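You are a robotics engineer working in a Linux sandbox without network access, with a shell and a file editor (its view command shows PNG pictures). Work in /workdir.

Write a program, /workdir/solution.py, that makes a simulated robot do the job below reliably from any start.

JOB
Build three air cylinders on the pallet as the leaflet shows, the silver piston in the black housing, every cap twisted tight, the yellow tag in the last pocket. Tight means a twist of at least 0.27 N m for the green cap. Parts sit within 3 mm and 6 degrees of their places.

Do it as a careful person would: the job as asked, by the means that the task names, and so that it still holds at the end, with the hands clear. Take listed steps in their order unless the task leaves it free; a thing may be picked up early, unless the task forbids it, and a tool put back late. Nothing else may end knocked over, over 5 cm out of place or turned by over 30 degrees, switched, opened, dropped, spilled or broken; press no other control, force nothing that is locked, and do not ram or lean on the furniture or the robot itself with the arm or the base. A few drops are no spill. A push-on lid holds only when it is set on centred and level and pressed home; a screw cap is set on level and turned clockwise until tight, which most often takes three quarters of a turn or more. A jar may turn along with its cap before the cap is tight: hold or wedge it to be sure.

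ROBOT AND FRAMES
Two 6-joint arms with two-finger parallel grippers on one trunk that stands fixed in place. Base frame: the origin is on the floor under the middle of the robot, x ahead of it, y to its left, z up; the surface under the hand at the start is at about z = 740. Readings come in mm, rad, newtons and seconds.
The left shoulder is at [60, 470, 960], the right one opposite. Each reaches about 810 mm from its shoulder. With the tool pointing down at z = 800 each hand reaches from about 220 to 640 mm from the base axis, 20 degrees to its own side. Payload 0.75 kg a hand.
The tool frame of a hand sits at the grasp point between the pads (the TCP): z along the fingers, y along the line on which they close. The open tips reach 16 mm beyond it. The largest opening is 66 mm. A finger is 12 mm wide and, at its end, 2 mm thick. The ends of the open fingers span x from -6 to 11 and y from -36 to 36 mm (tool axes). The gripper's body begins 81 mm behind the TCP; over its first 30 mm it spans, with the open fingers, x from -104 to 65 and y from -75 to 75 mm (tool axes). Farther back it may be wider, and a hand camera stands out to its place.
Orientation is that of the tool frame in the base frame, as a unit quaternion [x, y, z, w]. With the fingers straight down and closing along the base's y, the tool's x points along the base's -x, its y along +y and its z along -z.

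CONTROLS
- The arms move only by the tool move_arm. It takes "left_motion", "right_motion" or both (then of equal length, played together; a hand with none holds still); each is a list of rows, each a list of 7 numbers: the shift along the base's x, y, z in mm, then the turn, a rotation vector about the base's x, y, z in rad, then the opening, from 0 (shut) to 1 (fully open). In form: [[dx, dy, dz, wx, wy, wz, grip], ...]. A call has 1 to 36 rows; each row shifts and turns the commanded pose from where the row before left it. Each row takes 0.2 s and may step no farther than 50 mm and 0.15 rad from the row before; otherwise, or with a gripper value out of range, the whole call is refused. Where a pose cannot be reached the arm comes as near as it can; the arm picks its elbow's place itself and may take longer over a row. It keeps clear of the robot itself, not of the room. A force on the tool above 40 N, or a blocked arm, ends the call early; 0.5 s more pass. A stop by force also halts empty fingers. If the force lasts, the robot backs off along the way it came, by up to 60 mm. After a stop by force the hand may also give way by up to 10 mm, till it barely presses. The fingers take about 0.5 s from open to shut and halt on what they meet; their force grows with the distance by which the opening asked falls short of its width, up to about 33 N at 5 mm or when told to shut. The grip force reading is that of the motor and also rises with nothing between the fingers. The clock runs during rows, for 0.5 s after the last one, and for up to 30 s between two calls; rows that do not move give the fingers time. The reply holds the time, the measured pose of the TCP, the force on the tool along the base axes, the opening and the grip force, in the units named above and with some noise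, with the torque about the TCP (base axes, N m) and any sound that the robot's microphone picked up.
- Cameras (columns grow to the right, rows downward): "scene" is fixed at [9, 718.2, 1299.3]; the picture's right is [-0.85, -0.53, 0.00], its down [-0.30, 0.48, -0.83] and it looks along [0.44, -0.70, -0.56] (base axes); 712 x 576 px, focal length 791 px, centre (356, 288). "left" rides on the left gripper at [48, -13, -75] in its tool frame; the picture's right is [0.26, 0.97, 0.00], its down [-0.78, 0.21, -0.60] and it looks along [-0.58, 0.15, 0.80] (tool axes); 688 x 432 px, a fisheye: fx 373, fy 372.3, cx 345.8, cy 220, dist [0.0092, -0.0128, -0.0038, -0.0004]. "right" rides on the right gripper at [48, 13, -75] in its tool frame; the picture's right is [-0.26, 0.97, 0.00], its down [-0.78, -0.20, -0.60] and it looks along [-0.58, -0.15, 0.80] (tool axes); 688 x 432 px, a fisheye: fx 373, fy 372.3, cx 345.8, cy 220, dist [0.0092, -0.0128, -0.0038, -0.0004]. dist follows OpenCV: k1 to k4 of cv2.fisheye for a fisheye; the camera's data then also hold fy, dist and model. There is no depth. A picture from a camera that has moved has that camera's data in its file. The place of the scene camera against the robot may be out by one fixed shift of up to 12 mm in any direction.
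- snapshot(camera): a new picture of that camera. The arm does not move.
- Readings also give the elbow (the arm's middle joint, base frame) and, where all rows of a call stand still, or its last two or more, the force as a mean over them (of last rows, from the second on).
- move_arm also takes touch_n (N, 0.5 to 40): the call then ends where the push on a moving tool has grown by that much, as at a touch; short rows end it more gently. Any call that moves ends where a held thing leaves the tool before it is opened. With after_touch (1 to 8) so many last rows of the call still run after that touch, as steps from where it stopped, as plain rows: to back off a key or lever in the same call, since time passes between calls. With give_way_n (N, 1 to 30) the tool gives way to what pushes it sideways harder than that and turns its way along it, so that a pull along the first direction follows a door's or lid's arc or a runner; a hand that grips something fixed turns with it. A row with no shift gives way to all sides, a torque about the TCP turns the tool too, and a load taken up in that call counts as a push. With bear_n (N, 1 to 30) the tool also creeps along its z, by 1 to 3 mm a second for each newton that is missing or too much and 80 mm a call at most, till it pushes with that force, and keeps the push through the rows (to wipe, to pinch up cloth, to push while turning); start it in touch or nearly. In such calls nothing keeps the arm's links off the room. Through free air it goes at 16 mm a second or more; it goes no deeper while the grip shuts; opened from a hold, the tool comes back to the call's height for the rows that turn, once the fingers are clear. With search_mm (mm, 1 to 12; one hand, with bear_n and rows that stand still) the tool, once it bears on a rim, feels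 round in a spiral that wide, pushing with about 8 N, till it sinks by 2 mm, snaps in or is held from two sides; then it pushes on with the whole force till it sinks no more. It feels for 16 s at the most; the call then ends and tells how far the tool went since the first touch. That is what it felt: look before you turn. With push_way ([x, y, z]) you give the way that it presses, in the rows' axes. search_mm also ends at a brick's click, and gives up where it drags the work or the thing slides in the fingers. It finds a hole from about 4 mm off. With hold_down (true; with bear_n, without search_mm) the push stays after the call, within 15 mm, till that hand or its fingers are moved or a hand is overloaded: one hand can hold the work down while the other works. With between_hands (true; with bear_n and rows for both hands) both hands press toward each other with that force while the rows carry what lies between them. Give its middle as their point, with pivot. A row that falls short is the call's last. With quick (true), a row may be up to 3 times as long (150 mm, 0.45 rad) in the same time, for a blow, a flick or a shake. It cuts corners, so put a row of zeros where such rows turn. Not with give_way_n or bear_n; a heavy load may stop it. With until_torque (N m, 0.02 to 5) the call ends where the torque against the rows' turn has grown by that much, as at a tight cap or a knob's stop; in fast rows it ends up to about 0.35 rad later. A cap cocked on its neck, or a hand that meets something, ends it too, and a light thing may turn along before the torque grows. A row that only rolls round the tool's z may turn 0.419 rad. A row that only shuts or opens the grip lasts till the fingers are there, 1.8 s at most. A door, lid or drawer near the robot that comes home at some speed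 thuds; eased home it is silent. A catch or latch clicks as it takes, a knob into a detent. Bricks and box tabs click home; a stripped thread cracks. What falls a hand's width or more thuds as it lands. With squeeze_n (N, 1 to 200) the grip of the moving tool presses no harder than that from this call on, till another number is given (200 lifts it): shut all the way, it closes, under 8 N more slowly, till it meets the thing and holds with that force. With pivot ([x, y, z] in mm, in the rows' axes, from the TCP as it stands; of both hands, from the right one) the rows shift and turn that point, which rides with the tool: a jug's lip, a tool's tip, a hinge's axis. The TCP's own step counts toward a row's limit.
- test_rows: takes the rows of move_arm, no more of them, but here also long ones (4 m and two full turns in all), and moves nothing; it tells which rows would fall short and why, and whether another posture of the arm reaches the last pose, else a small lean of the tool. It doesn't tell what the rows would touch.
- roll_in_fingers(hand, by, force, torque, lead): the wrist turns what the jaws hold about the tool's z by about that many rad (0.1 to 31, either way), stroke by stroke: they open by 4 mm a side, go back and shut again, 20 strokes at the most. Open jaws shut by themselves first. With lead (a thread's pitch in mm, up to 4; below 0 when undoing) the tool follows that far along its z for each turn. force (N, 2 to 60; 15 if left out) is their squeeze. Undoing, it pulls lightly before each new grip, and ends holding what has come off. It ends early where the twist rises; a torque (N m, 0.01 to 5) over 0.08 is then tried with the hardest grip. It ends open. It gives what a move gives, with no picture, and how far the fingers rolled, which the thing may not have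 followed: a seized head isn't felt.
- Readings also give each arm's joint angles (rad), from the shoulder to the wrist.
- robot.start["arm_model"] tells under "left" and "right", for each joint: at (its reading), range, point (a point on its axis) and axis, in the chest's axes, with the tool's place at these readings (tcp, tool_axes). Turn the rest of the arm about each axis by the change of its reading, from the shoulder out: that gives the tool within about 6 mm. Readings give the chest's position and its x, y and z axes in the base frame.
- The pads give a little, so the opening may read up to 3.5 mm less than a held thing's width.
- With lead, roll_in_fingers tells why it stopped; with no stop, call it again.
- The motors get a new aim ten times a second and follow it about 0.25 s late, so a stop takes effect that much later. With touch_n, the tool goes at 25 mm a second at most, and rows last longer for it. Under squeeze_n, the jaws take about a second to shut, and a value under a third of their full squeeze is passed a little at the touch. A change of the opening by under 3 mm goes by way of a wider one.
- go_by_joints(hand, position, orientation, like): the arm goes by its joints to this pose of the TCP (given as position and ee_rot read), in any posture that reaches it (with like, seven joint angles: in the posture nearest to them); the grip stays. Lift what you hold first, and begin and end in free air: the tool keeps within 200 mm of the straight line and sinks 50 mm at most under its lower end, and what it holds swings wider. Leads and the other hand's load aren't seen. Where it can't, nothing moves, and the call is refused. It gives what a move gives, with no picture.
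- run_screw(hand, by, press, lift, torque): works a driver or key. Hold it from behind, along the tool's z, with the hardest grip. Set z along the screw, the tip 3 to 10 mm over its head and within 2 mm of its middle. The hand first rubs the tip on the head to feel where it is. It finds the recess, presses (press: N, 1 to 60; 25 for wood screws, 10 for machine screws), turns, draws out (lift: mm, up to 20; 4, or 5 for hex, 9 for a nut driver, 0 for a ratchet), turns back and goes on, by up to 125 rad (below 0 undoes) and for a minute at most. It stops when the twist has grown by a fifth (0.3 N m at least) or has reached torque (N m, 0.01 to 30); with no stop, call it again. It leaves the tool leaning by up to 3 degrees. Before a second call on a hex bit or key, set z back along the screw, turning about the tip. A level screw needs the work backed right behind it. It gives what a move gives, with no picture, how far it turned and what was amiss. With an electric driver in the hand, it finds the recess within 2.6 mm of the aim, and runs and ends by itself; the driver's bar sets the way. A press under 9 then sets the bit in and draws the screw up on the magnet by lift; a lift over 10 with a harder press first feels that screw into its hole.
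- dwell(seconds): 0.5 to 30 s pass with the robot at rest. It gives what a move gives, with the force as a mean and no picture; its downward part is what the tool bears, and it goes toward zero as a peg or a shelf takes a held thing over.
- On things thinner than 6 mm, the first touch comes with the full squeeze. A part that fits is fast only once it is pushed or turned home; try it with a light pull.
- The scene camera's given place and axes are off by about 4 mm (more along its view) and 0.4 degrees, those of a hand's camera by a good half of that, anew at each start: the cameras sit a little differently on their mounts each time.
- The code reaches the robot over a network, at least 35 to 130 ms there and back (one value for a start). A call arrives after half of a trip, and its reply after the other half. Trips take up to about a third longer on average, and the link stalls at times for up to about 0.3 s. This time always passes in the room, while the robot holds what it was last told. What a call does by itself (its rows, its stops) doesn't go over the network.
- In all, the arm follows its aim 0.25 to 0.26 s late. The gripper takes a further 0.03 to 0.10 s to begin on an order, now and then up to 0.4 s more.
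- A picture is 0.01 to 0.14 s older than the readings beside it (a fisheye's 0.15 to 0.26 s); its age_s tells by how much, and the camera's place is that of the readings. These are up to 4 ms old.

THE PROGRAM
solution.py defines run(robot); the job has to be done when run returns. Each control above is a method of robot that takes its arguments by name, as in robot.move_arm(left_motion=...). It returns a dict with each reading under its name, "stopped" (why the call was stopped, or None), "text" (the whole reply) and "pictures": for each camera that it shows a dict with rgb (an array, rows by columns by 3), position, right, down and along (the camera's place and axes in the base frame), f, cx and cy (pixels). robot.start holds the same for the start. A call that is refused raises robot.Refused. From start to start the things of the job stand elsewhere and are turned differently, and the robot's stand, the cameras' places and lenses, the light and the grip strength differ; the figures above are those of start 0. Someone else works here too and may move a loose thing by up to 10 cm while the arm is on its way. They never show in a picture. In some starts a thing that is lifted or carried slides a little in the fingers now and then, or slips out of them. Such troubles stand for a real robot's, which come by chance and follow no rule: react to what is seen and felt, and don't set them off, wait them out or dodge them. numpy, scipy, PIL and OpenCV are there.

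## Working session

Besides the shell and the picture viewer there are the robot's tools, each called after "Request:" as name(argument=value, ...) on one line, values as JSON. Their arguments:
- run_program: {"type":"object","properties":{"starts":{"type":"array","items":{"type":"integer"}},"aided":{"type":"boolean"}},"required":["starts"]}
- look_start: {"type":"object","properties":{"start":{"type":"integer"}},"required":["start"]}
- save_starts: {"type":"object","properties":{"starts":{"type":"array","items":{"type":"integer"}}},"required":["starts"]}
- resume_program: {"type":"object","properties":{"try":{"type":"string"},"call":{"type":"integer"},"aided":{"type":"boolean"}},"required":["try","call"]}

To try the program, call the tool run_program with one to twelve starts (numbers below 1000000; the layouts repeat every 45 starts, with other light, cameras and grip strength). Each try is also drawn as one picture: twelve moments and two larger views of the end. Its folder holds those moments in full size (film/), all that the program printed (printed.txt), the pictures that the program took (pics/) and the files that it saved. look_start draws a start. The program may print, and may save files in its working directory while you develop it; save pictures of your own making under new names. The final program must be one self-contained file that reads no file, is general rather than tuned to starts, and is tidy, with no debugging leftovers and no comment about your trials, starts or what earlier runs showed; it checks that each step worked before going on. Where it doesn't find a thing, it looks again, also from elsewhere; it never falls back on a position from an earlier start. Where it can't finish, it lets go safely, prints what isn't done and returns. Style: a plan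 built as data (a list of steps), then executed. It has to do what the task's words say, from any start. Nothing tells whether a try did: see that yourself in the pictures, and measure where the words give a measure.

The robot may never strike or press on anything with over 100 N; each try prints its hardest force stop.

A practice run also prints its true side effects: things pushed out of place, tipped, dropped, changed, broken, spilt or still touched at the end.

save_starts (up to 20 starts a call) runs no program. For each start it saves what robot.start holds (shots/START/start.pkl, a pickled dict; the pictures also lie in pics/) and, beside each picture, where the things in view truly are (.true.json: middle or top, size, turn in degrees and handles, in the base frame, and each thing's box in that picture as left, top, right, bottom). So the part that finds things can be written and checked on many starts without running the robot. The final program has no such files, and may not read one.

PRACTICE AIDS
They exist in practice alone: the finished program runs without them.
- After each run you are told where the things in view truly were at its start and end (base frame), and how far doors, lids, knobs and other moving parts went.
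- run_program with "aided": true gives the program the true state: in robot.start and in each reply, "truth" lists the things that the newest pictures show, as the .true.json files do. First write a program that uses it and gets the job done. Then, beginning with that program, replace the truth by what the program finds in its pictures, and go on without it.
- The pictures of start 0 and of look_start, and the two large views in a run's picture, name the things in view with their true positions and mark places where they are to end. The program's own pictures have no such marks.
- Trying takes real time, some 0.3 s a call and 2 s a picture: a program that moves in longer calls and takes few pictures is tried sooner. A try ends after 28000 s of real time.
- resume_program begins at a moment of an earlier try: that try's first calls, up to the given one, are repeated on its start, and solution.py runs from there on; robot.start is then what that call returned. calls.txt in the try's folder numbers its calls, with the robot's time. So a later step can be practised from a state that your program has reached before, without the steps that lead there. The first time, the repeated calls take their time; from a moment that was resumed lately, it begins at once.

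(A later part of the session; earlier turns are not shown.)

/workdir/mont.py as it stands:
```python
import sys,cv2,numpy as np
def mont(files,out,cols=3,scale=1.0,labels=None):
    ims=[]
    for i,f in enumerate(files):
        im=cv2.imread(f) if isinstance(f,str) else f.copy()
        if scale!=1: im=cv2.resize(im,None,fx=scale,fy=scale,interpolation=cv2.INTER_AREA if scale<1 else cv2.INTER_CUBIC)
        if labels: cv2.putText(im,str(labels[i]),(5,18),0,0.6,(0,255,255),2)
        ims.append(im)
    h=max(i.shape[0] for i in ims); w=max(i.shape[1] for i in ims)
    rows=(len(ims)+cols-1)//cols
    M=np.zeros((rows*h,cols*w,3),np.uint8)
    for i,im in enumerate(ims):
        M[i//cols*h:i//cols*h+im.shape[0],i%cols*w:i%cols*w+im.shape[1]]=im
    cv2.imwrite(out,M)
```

View /workdir/v/a.png

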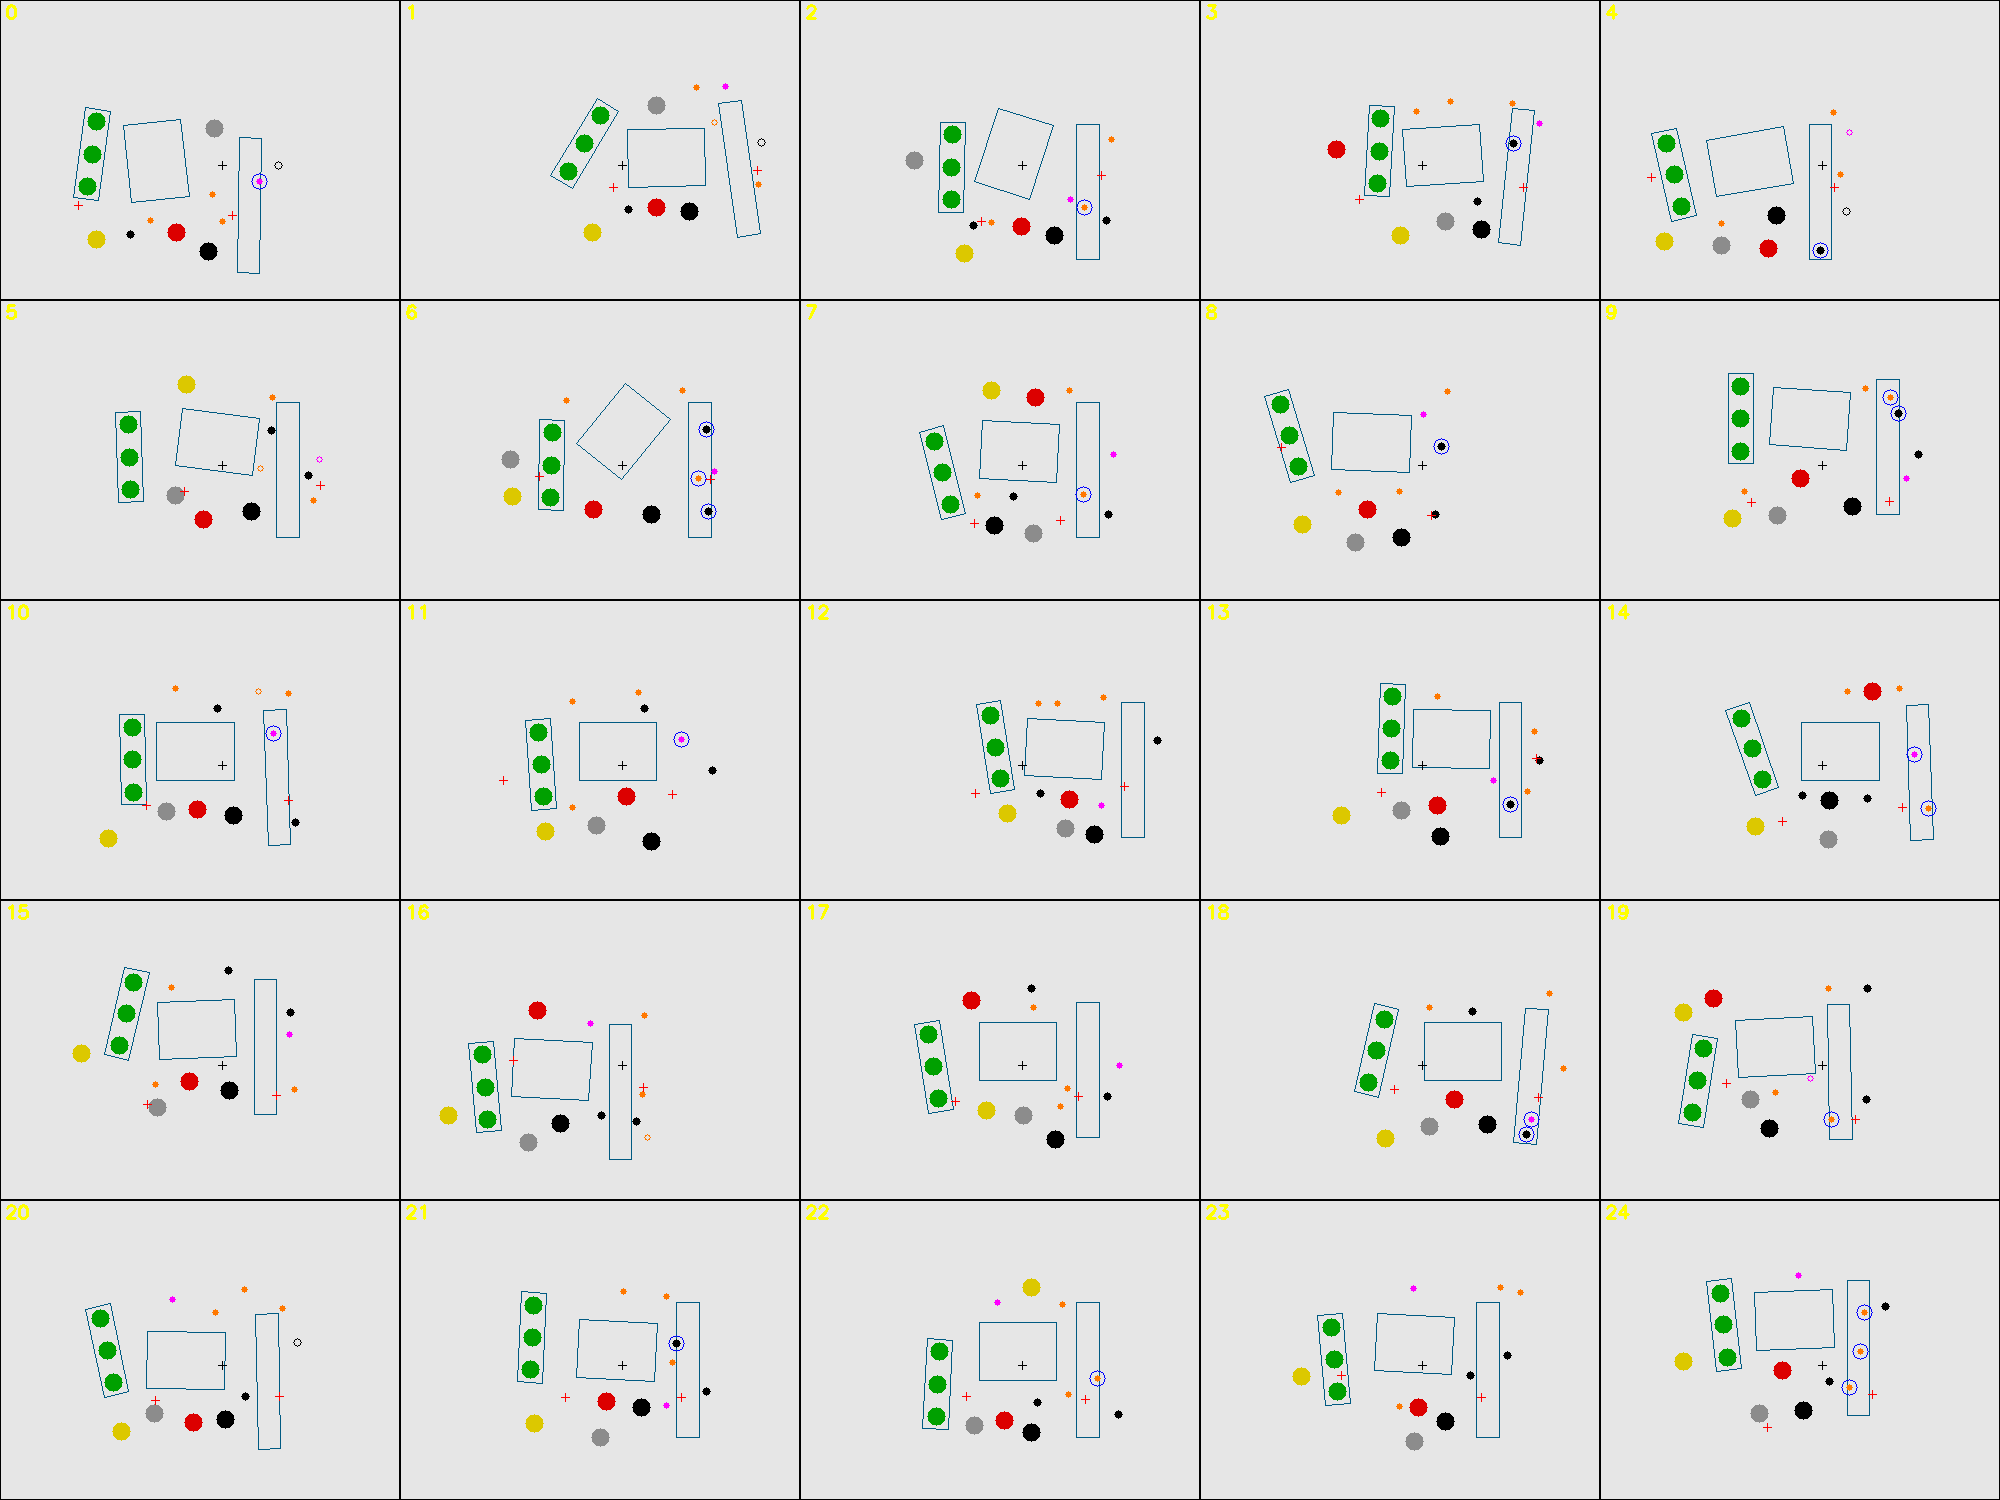

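```bash
cd /workdir; cat > base.py <<'E'
import numpy as np, cv2, pickle, os, time
from scipy.spatial.transform import Rotation as Rot
def Rz(a): return Rot.from_rotvec([0,0,a]).as_matrix()
def Ry(a): return Rot.from_rotvec([0,a,0]).as_matrix()
def Rx(a): return Rot.from_rotvec([a,0,0]).as_matrix()
DOWN=np.diag([-1.,1,-1])
def ori(yaw,lean=0): return Rz(np.radians(yaw))@Ry(-np.radians(lean))@DOWN
class B:
    def __init__(s,robot):
        s.r=robot; s.last=robot.start; s.cmd={}; s.grip={}; s.n=0; s.log=[]
        for h in('left','right'):
            s.cmd[h]=s.pose(h); s.grip[h]=min(1,s.last[h+'_grip_width']/66)
    def pose(s,h): return np.array(s.last[h+'_position'],float),Rot.from_quat(s.last[h+'_ee_rot']).as_matrix()
    def rows(s,h,p,R,g=None,step=30,astep=0.14,n=None,hold=0):
        p0,R0=s.cmd[h]; p=np.array(p,float); w=Rot.from_matrix(R@R0.T).as_rotvec()
        if g is not None: s.grip[h]=g
        n=n or int(max(1,np.ceil(np.linalg.norm(p-p0)/step),np.ceil(np.linalg.norm(w)/astep)))
        s.cmd[h]=(p,R)
        return [[*map(float,(p-p0)/n),*map(float,w/n),s.grip[h]]]*n+[[0,0,0,0,0,0,s.grip[h]]]*hold
    def go(s,h,p,R,g=None,step=30,astep=0.14,hold=0,n=None,**kw):
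        rows=s.rows(h,p,R,g,step,astep,n,hold)
        for i in range(0,len(rows),36):
            s.last=s.r.move_arm(**{h+'_motion':rows[i:i+36]},**kw)
            if s.last['stopped']: break
        s.rep(h)
        return s.last
    def rep(s,h):
        p,R=s.pose(h); pc,Rc=s.cmd[h]
        print(h,'t',s.last['time'],'at',p,'err',np.round(p-pc,1),'rot',np.round(np.degrees(Rot.from_matrix(R@Rc.T).as_rotvec()),1),'F',s.last[h+'_force'],'M',s.last[h+'_moment'],'w',s.last[h+'_grip_width'],s.last[h+'_finger_force'],'stop',s.last['stopped'],list(s.last.get('pictures',{})))
    def snap(s,c,name=None):
        r=s.r.snapshot(camera=c); s.n+=1
        pickle.dump(r,open(f'snap_{name or s.n}.pkl','wb'))
        return r
E
cat > exp.py <<'E'
def run(robot):
    print(os.getcwd(), os.listdir('.'))
    b=B(robot); t0=time.time()
    b.go('right',[300,-250,1000],ori(30))
    print(b.last['text']); print(b.last.keys())
    b.go('left',[400,200,950],ori(-20,30)); r=b.snap('left'); print(r['text'], r.keys())
    b.go('left',[470,200,930],ori(0,40)); b.snap('left')
    b.go('left',[490,100,930],ori(-10,40)); b.snap('left')
    b.go('left',[409,147,880],ori(-30,0)); b.snap('left')
    b.go('left',[409,147,830],ori(-30,0)); b.snap('left')
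    b.go('left',[353,301,830],ori(-30,0)); b.snap('left')
    b.go('left',[353,301,800],ori(-30,0)); b.snap('left')
    b.go('left',[250,102,830],ori(-30,0)); b.snap('left')
    b.go('left',[250,102,795],ori(-30,0)); b.snap('left')
    b.go('left',[280,102,795],ori(-30,-25)); b.snap('left')
    b.go('left',[245,205,810],ori(-30,0)); b.snap('left')
    b.go('left',[245,185,780],ori(-30,0)); b.snap('left')
    b.go('left',[245,185,880],ori(-30,0),g=0); b.snap('left')
    b.snap('scene')
    print(time.time()-t0)
E
cat base.py exp.py > solution.py
```

```text
(no output)
```

Request:
run_program(starts=[0], aided=true)

```text
start 0: the program ran to its end; ended at 22 s after 28 calls; force stops 0; side effects: none; picture: runs/004_start0/film.png
truly, at the start (base frame, mm): assembly pallet middle [409.0, 147.0, 757.0], turned -174.0 degrees; red housing middle [250.0, 102.0, 752.0], turned -1.0 degrees; black piston middle [398.0, -125.0, 744.0], turned -157.0 degrees; bronze spring middle [274.0, -1.0, 748.0], turned 20.0 degrees; black housing middle [208.0, 31.0, 752.0], turned -128.0 degrees; silver piston middle [364.0, -82.0, 764.0], turned -18.0 degrees; bronze spring middle [276.0, 161.0, 748.0], turned 18.0 degrees; silver housing middle [481.0, 17.0, 752.0], turned -8.0 degrees; black piston middle [245.0, 205.0, 750.0], turned -169.0 degrees; bronze spring middle [334.0, 22.0, 748.0], turned -30.0 degrees; yellow data tag middle [235.0, 280.0, 749.0], turned -121.0 degrees; green cap middle [353.0, 301.0, 765.0], turned -98.0 degrees; green cap middle [424.0, 290.0, 765.0], turned -98.0 degrees; green cap middle [496.0, 280.0, 765.0], turned -98.0 degrees; piston holder middle [310.0, -60.0, 750.0], turned -91.0 degrees; cap holder middle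 [424.0, 290.0, 752.0], turned -98.0 degrees
truly, at the end (base frame, mm): assembly pallet middle [409.0, 147.0, 757.0], turned -174.0 degrees; red housing middle [250.0, 102.0, 752.0], turned -1.0 degrees; black piston middle [398.0, -125.0, 744.0], turned -157.0 degrees; bronze spring middle [274.0, -1.0, 748.0], turned 20.0 degrees; black housing middle [208.0, 31.0, 752.0], turned -128.0 degrees; silver piston middle [364.0, -82.0, 764.0], turned -18.0 degrees; bronze spring middle [276.0, 161.0, 748.0], turned 18.0 degrees; silver housing middle [481.0, 17.0, 752.0], turned -8.0 degrees; black piston middle [245.0, 205.0, 750.0], turned -169.0 degrees; bronze spring middle [334.0, 22.0, 748.0], turned -30.0 degrees; yellow data tag middle [235.0, 280.0, 749.0], turned -121.0 degrees; green cap middle [353.0, 301.0, 765.0], turned -98.0 degrees; green cap middle [424.0, 290.0, 765.0], turned -98.0 degrees; green cap middle [496.0, 280.0, 765.0], turned -98.0 degrees; cap holder middle [424.0, 290.0, 752.0], turned -98.0 degrees; piston holder middle [310.0, -60.0, 750.0], turned -91.0 degrees
nts allow a turn about the tool's z of: [2.793, -3.142]
chest position: [-0.1, 0.1, 960.0]
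chest axes: [[1.0, 0.0, 0.0], [0.0, 1.0, 0.0], [0.0, 0.0, 1.0]]
dict_keys(['stopped', 'text', 'time', 'left_position', 'left_ee_rot', 'left_force', 'left_moment', 'left_grip_width', 'left_finger_force', 'left_joint angles', 'left_elbow', 'right_position', 'right_ee_rot', 'right_force', 'right_moment', 'right_grip_width', 'right_finger_force', 'right_joint angles', 'right_elbow', "right joints allow a turn about the tool's z of", 'chest position', 'chest axes', 'truth', 'pictures'])
left t 4.3 at [399.4 201.2 952.4] err [-0.6  1.2  2.4] rot [-0.   0.1  0.2] F [1.1, -0.1, 3.5] M [0.05, 0.12, 0.01] w 66.1 0.0 stop None []
taken dict_keys(['stopped', 'text', 'taken', 'truth', 'pictures'])
left t 5.6 at [466.6 203.2 927.1] err [-3.4  3.2 -2.9] rot [-0.1  0.2 -0. ] F [-4.9, 5.2, 0.5] M [-0.17, -0.01, -0.05] w 66.1 0.1 stop None []
left t 7.0 at [486.3 103.4 924.2] err [-3.7  3.4 -5.8] rot [0.3 0.2 0.1] F [-5.8, 7.3, 0.2] M [0.07, -0.05, 0.01] w 66.1 0.0 stop None []
left t 8.9 at [406.2 148.6 879.1] err [-2.8  1.6 -0.9] rot [-0.1 -0.1 -0.1] F [-7.2, 6.4, -0.2] M [-0.07, -0.14, 0.0] w 66.1 0.1 stop None []
left t 10.0 at [407.5 146.9 832.7] err [-1.5 -0.1  2.7] rot [-0.2  0.2 -0.1] F [1.4, -1.5, 3.1] M [0.12, 0.11, -0.04] w 66.1 0.0 stop None []
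left t 11.8 at [350.8 301.9 827.2] err [-2.2  0.9 -2.8] rot [ 0.2  1.  -0. ] F [6.1, -3.1, -3.1] M [0.13, 0.14, -0.06] w 66.1 0.1 stop None []
left t 12.7 at [351.9 301.3 804. ] err [-1.1  0.3  4. ] rot [-0.5  0.  -0.1] F [0.8, -0.5, 3.1] M [0.12, 0.11, -0.04] w 66.1 0.0 stop None []
left t 15.0 at [248.6 106.1 829.4] err [-1.4  4.1 -0.6] rot [ 0.1  0.3 -0.3] F [-3.7, 6.5, 0.5] M [-0.16, -0.02, -0.01] w 66.1 0.1 stop None []
left t 16.0 at [250.3 104.2 798.5] err [0.3 2.2 3.5] rot [-0.3  0.1 -0. ] F [0.1, -1.3, 3.7] M [0.17, 0.12, -0.02] w 66.1 0.0 stop None []
left t 17.5 at [278.4 108.3 793.9] err [-1.6  6.3 -1.1] rot [ 0.2 -0.3  0.4] F [-5.2, 7.8, 2.4] M [-0.01, -0.12, -0.01] w 66.1 0.1 stop None []
left t 19.0 at [245.5 206.9 807.4] err [ 0.5  1.9 -2.6] rot [0.5 0.9 0.2] F [4.2, -5.1, -3.0] M [0.06, 0.08, -0.01] w 66.1 0.1 stop None []
left t 20.1 at [244.3 190.9 781. ] err [-0.7  5.9  1. ] rot [0.2 0.3 0.1] F [-3.5, 5.6, 3.1] M [0.12, 0.12, 0.0] w 66.1 0.1 stop None []
left t 21.5 at [242.1 189.2 874.6] err [-2.9  4.2 -5.4] rot [1.  0.6 0.2] F [0.4, -0.3, -6.0] M [-0.09, -0.09, -0.02] w 0.1 25.7 stop None []
44.147993326187134
```

```bash
cd /workdir; ls runs/004_start0 runs/004_start0/pics; head -30 runs/004_start0/printed.txt; head -5 runs/004_start0/calls.txt; python3 -c "
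from mont import *
import glob
f=sorted(glob.glob('runs/004_start0/pics/*left.png'));print(f)
mont(f[-13:-9],'v/a.png',2,1.4)
mont(f[-9:-5],'v/b.png',2,1.4)
mont(f[-5:-1],'v/c.png',2,1.4)
"
```

```text
runs/004_start0:
calls.txt
film
film.png
pics
printed.txt
snap_1.pkl
snap_10.pkl
snap_11.pkl
snap_12.pkl
snap_13.pkl
snap_14.pkl
snap_2.pkl
snap_3.pkl
snap_4.pkl
snap_5.pkl
snap_6.pkl
snap_7.pkl
snap_8.pkl
snap_9.pkl
solution.py

runs/004_start0/pics:
000_left.json
000_left.png
000_right.json
000_right.png
000_scene.json
000_scene.png
003_left.json
003_left.png
006_left.json
006_left.png
008_left.json
008_left.png
010_left.json
010_left.png
012_left.json
012_left.png
015_left.json
015_left.png
017_left.json
017_left.png
019_left.json
019_left.png
021_left.json
021_left.png
024_left.json
024_left.png
026_left.json
026_left.png
028_left.json
028_left.png
030_left.json
030_left.png
031_scene.json
031_scene.png
/workdir/runs/004_start0 ['.link', 'solution.py', 'printed.txt', 'pics']
right t 2.3 at [ 299.  -249.3 1001.6] err [-1.   0.7  1.6] rot [ 0.2  1.1 -0.1] F [5.8, 5.8, 1.6] M [-0.24, 0.11, -0.02] w 66.1 0.1 stop None []
time: 2.3
left_position: [310.2, 319.1, 1071.7]
left_ee_rot: [0.002, 1.0, 0.003, -0.004]
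left_force: [2.7, -1.3, 2.1]
left_moment: [0.08, 0.17, -0.02]
left_grip_width: 66.1
left_finger_force: 0.0
left_joint angles: [0.543, -0.213, 0.0, 1.766, -0.002, 1.6, 0.539]
left_elbow: [53.6, 471.4, 1266.1]
right_position: [299.0, -249.3, 1001.6]
right_ee_rot: [-0.258, 0.966, 0.004, -0.009]
right_force: [5.8, 5.8, 1.6]
right_moment: [-0.24, 0.11, -0.02]
right_grip_width: 66.1
right_finger_force: 0.1
right_joint angles: [0.737, -0.084, 0.0, 1.864, 0.017, 1.375, 0.209]
right_elbow: [83.6, -446.6, 1266.0]
right joints allow a turn about the tool's z of: [2.793, -3.142]
chest position: [-0.1, 0.1, 960.0]
chest axes: [[1.0, 0.0, 0.0], [0.0, 1.0, 0.0], [0.0, 0.0, 1.0]]
dict_keys(['stopped', 'text', 'time', 'left_position', 'left_ee_rot', 'left_force', 'left_moment', 'left_grip_width', 'left_finger_force', 'left_joint angles', 'left_elbow', 'right_position', 'right_ee_rot', 'right_force', 'right_moment', 'right_grip_width', 'right_finger_force', 'right_joint angles', 'right_elbow', "right joints allow a turn about the tool's z of", 'chest position', 'chest axes', 'truth', 'pictures'])
left t 4.3 at [399.4 201.2 952.4] err [-0.6  1.2  2.4] rot [-0.   0.1  0.2] F [1.1, -0.1, 3.5] M [0.05, 0.12, 0.01] w 66.1 0.0 stop None []
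taken dict_keys(['stopped', 'text', 'taken', 'truth', 'pictures'])
left t 5.6 at [466.6 203.2 927.1] err [-3.4  3.2 -2.9] rot [-0.1  0.2 -0. ] F [-4.9, 5.2, 0.5] M [-0.17, -0.01, -0.05] w 66.1 0.1 stop None []
left t 7.0 at [486.3 103.4 924.2] err [-3.7  3.4 -5.8] rot [0.3 0.2 0.1] F [-5.8, 7.3, 0.2] M [0.07, -0.05, 0.01] w 66.1 0.0 stop None []
left t 8.9 at [406.2 148.6 879.1] err [-2.8  1.6 -0.9] rot [-0.1 -0.1 -0.1] F [-7.2, 6.4, -0.2] M [-0.07, -0.14, 0.0] w 66.1 0.1 stop None []
left t 10.0 at [407.5 146.9 832.7] err [-1.5 -0.1  2.7] rot [-0.2  0.2 -0.1] F [1.4, -1.5, 3.1] M [0.12, 0.11, -0.04] w 66.1 0.0 stop None []
left t 11.8 at [350.8 301.9 827.2] err [-2.2  0.9 -2.8] rot [ 0.2  1.  -0. ] F [6.1, -3.1, -3.1] M [0.13, 0.14, -0.06] w 66.1 0.1 stop None []
1 2.3 s move_arm
2 4.3 s move_arm
3 4.4 s snapshot
4 5.6 s move_arm
5 5.6 s snapshot
['runs/004_start0/pics/000_left.png', 'runs/004_start0/pics/003_left.png', 'runs/004_start0/pics/006_left.png', 'runs/004_start0/pics/008_left.png', 'runs/004_start0/pics/010_left.png', 'runs/004_start0/pics/012_left.png', 'runs/004_start0/pics/015_left.png', 'runs/004_start0/pics/017_left.png', 'runs/004_start0/pics/019_left.png', 'runs/004_start0/pics/021_left.png', 'runs/004_start0/pics/024_left.png', 'runs/004_start0/pics/026_left.png', 'runs/004_start0/pics/028_left.png', 'runs/004_start0/pics/030_left.png']
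```

View /workdir/v/a.png

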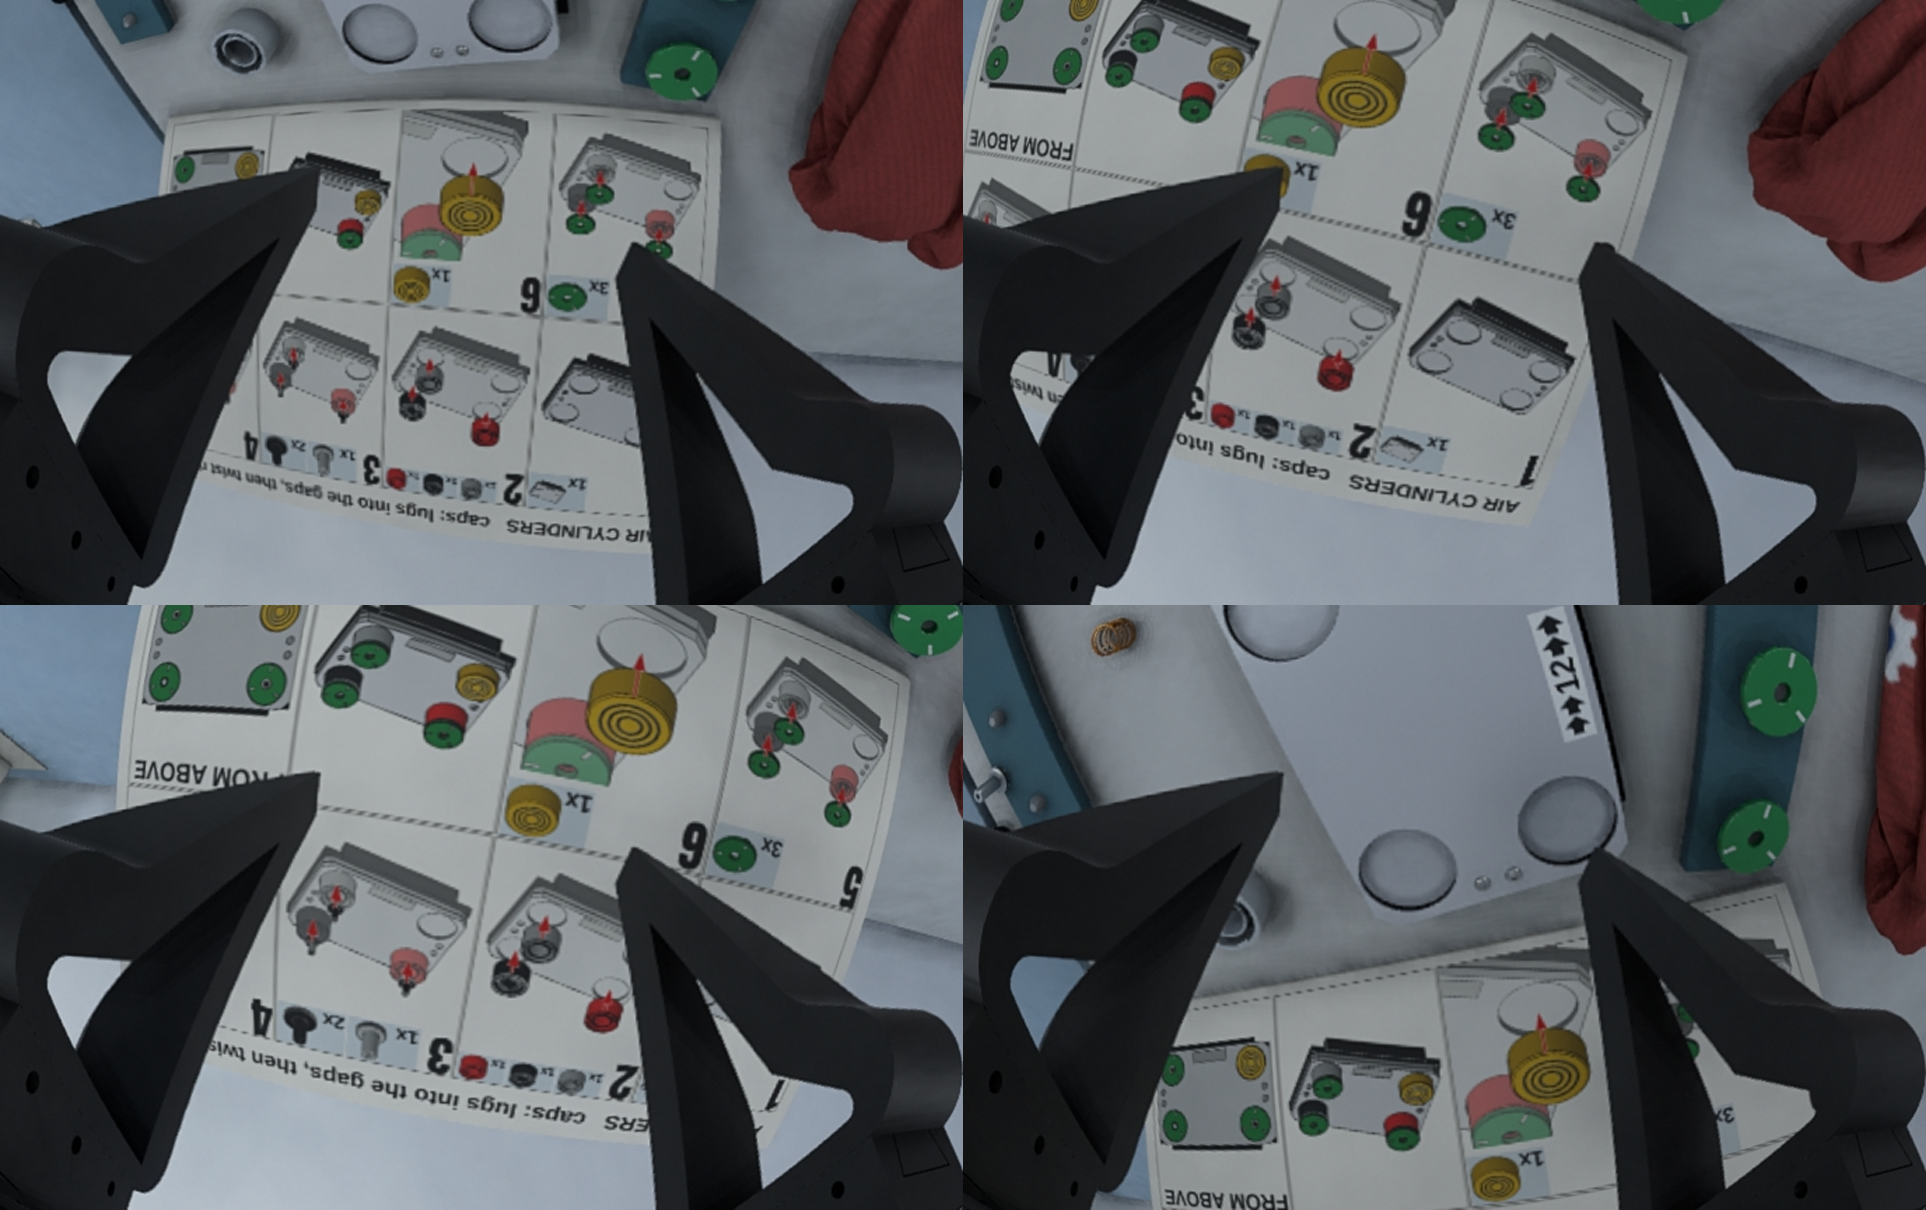

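```bash
cd /workdir; python3 -c "
import cv2
im=cv2.imread('runs/004_start0/pics/008_left.png')[:400,80:660]
im=cv2.resize(cv2.rotate(im,cv2.ROTATE_180),None,fx=2.6,fy=2.6,interpolation=cv2.INTER_CUBIC)
cv2.imwrite('v/a.png',cv2.convertScaleAbs(im,alpha=1.5))"
```

```text
(no output)
```

View /workdir/v/a.png

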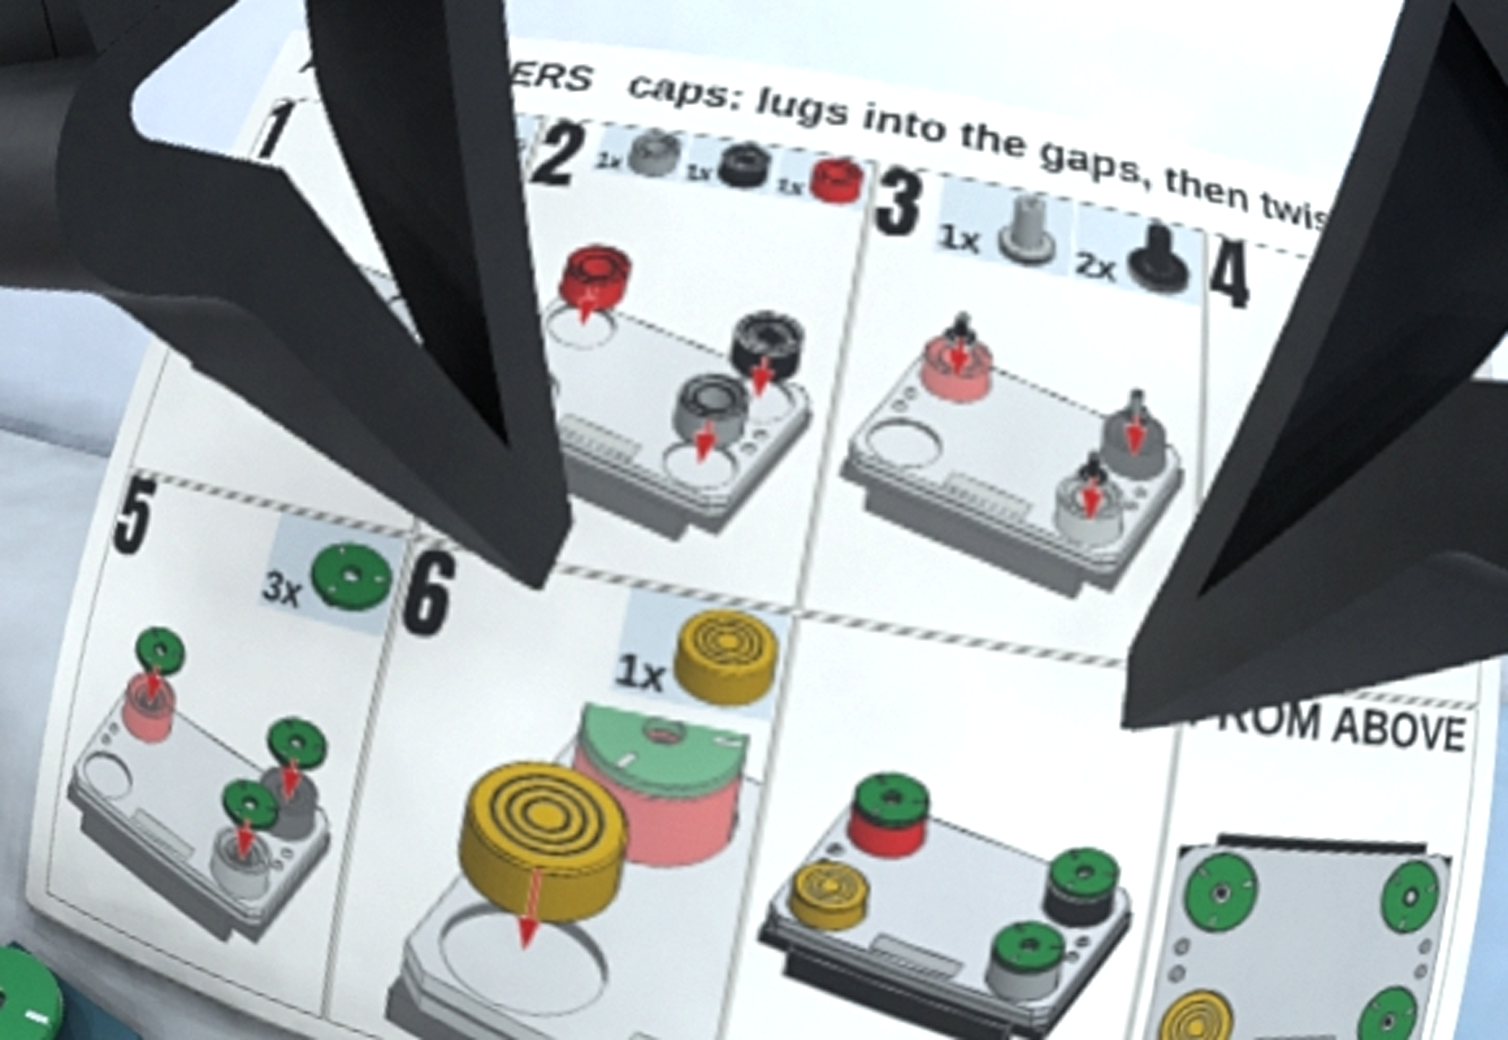

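View /workdir/v/b.png

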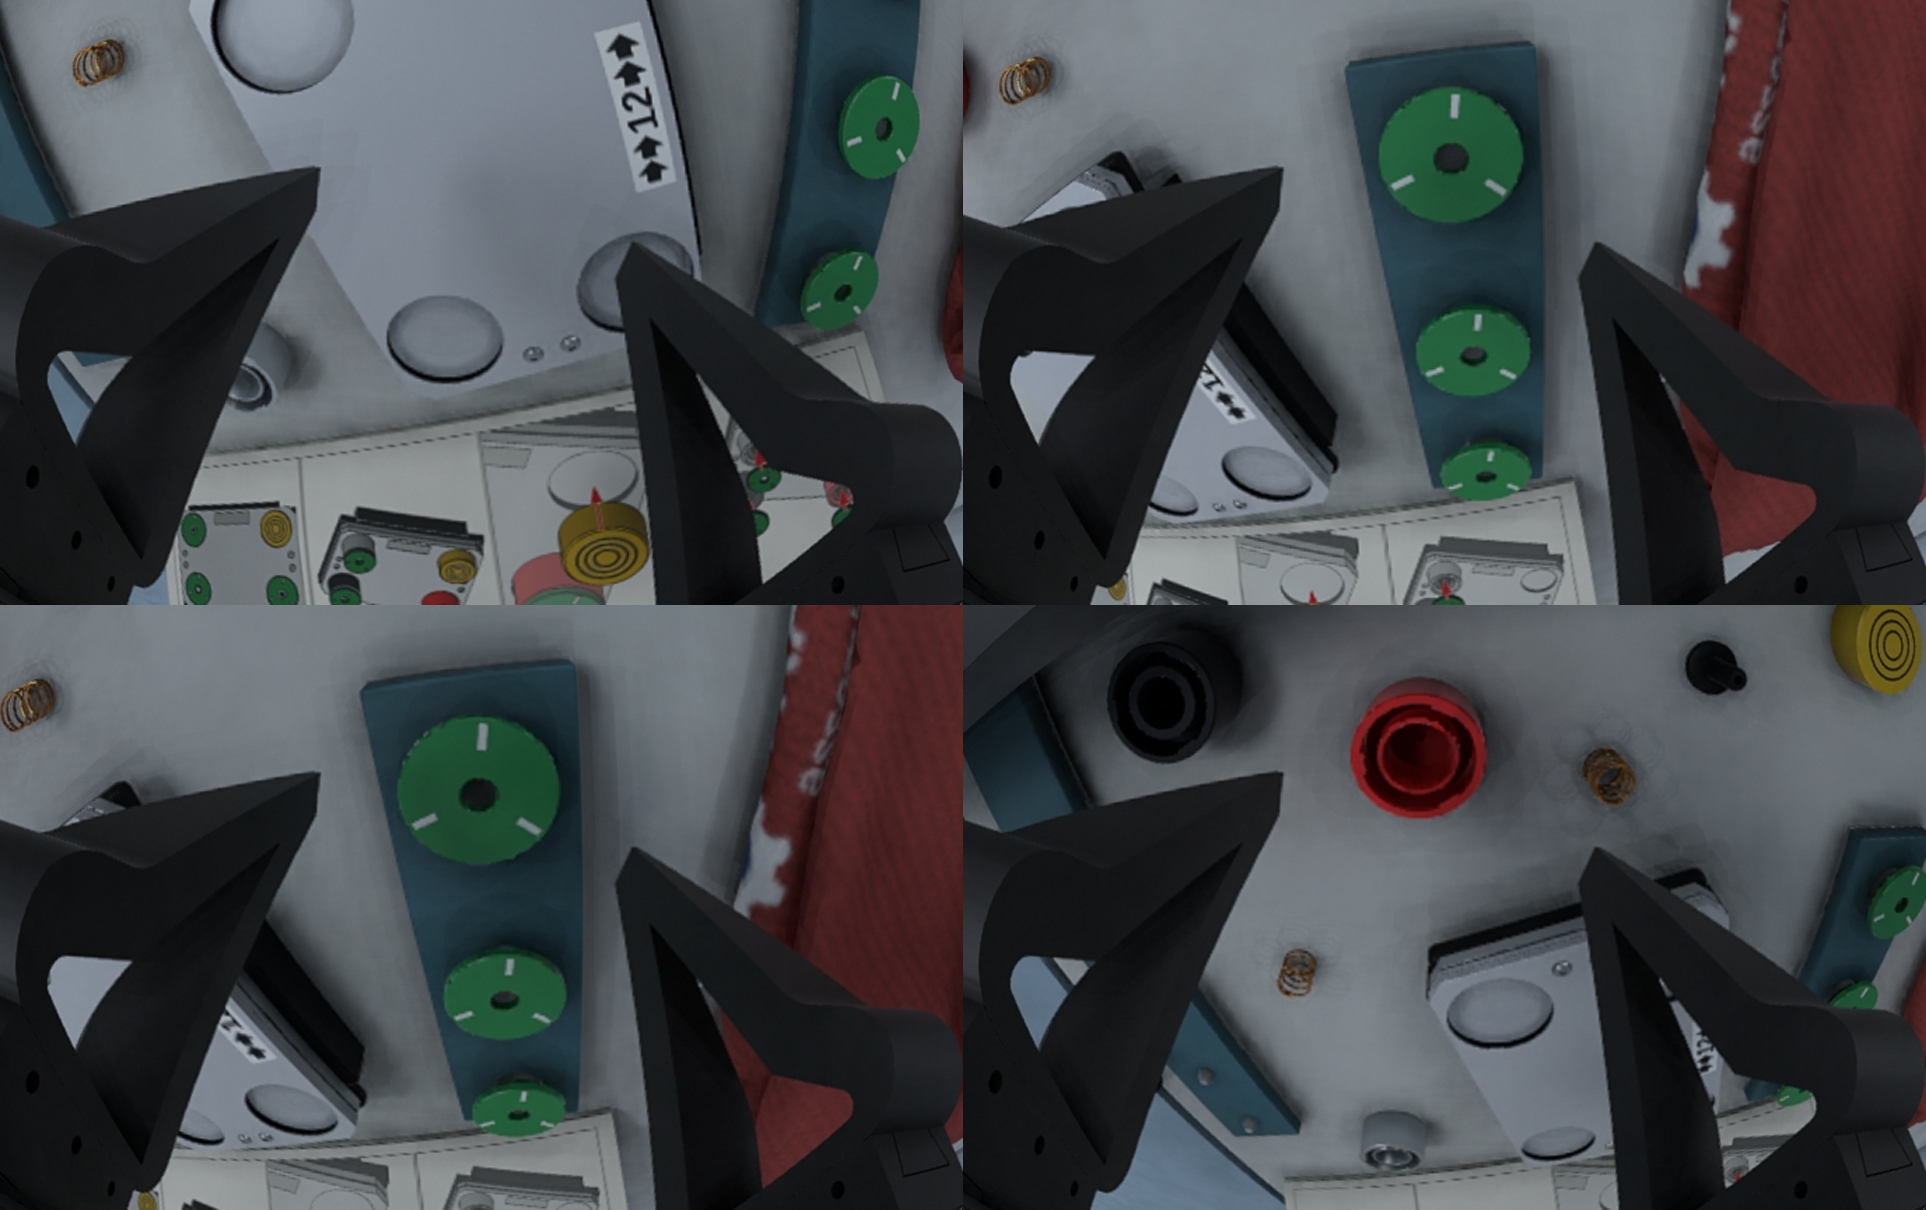

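View /workdir/v/c.png

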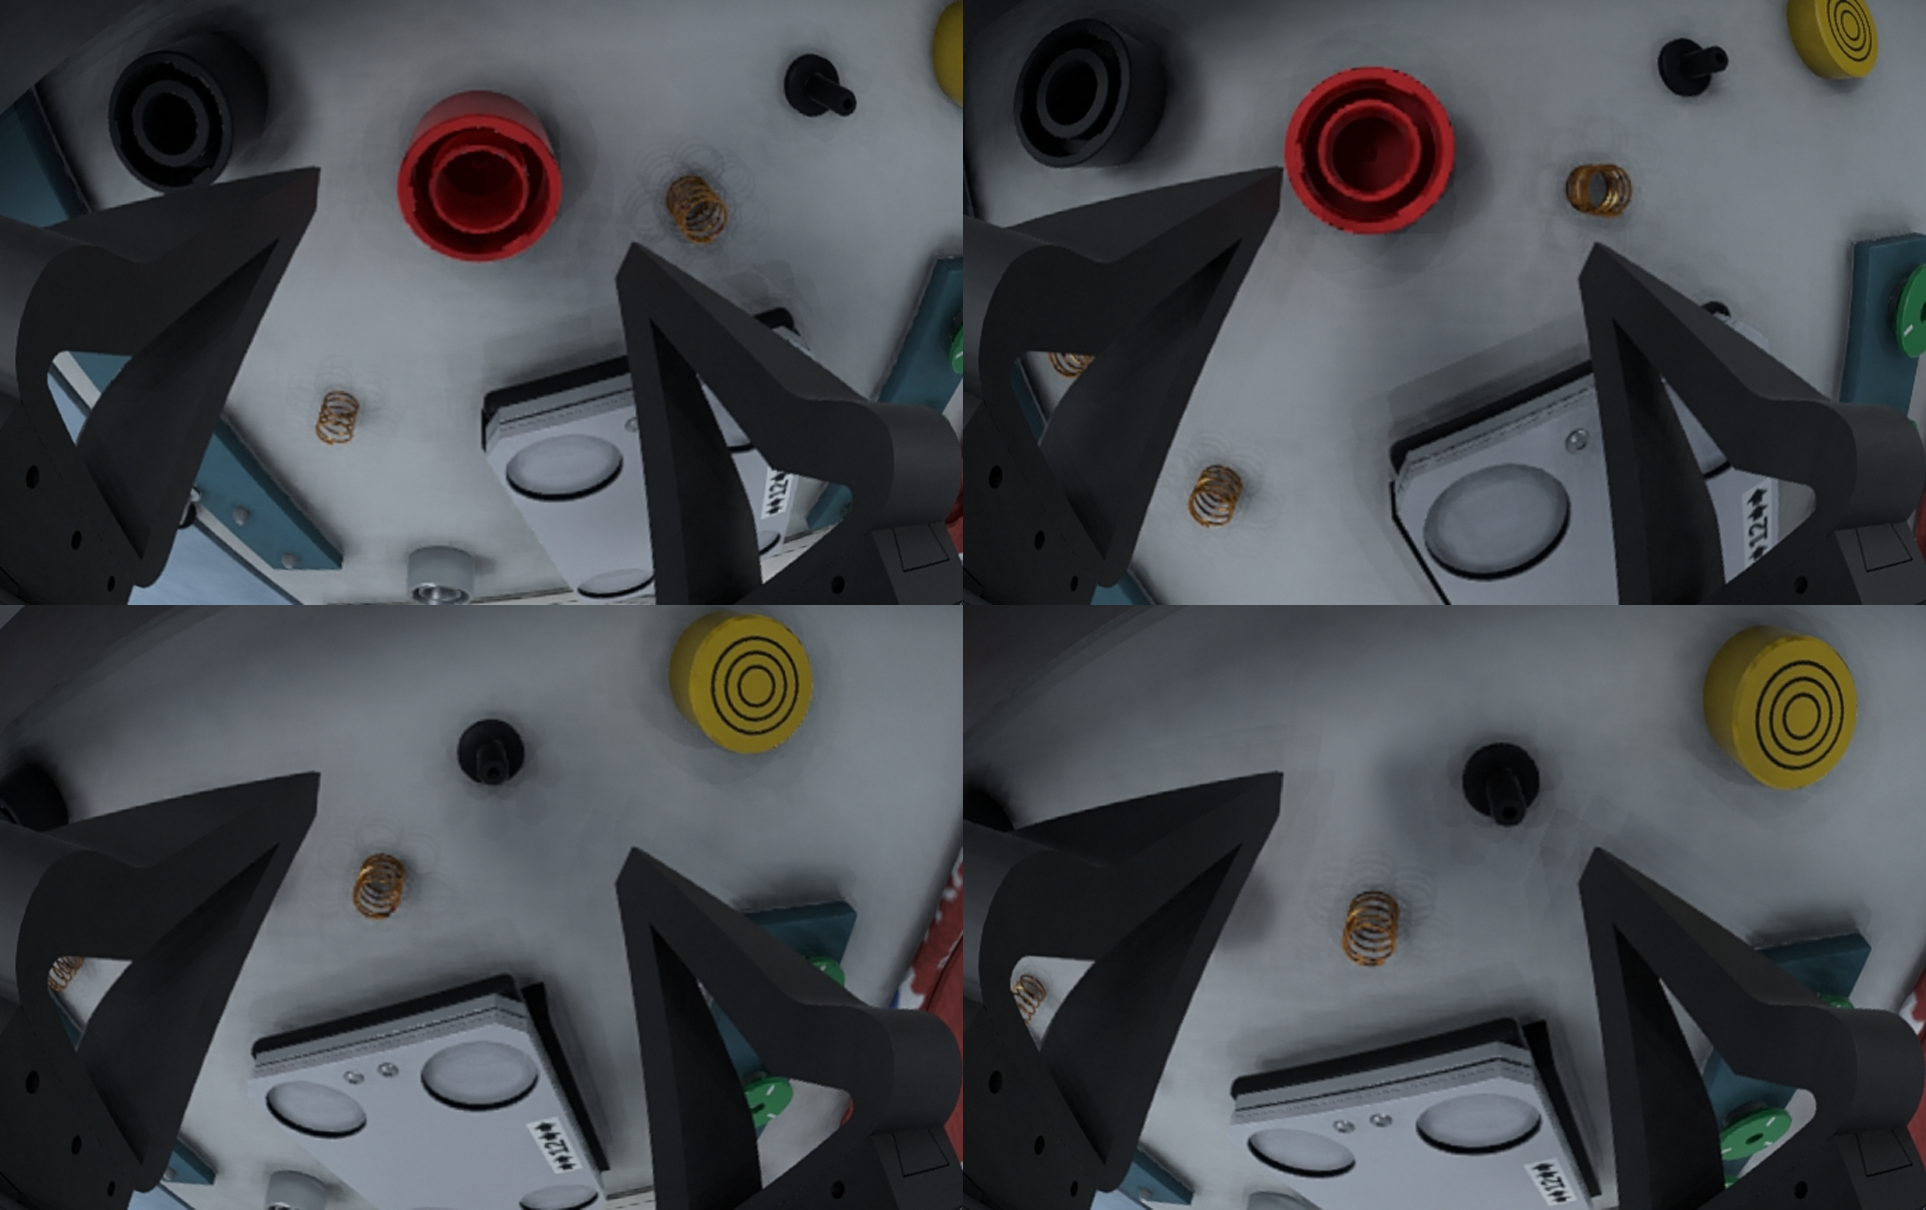

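```bash
cd /workdir; cat >> mont.py <<'E'
def crop(f,cx,cy,r,k=5,gain=1.0,gamma=1.0):
    im=cv2.imread(f) if isinstance(f,str) else f
    im=cv2.copyMakeBorder(im,r,r,r,r,cv2.BORDER_CONSTANT)[int(cy):int(cy)+2*r,int(cx):int(cx)+2*r]
    im=cv2.resize(im,None,fx=k,fy=k,interpolation=cv2.INTER_CUBIC)
    return np.clip(255*(im/255*gain)**gamma,0,255).astype(np.uint8)
E
python3 -c "
from mont import *
p='runs/004_start0/pics/'
mont([crop(p+'024_left.png',290,108,70,4,1.4),crop(p+'021_left.png',343,128,70,4,1.4),crop(p+'024_left.png',88,68,70,4,2,0.6),crop(p+'021_left.png',130,82,70,4,2,0.6),crop(p+'028_left.png',335,180,70,4,1.4,.7),crop(p+'028_left.png',560,400,70,4,1.4)],'v/a.png',3)"
```

```text
(no output)
```

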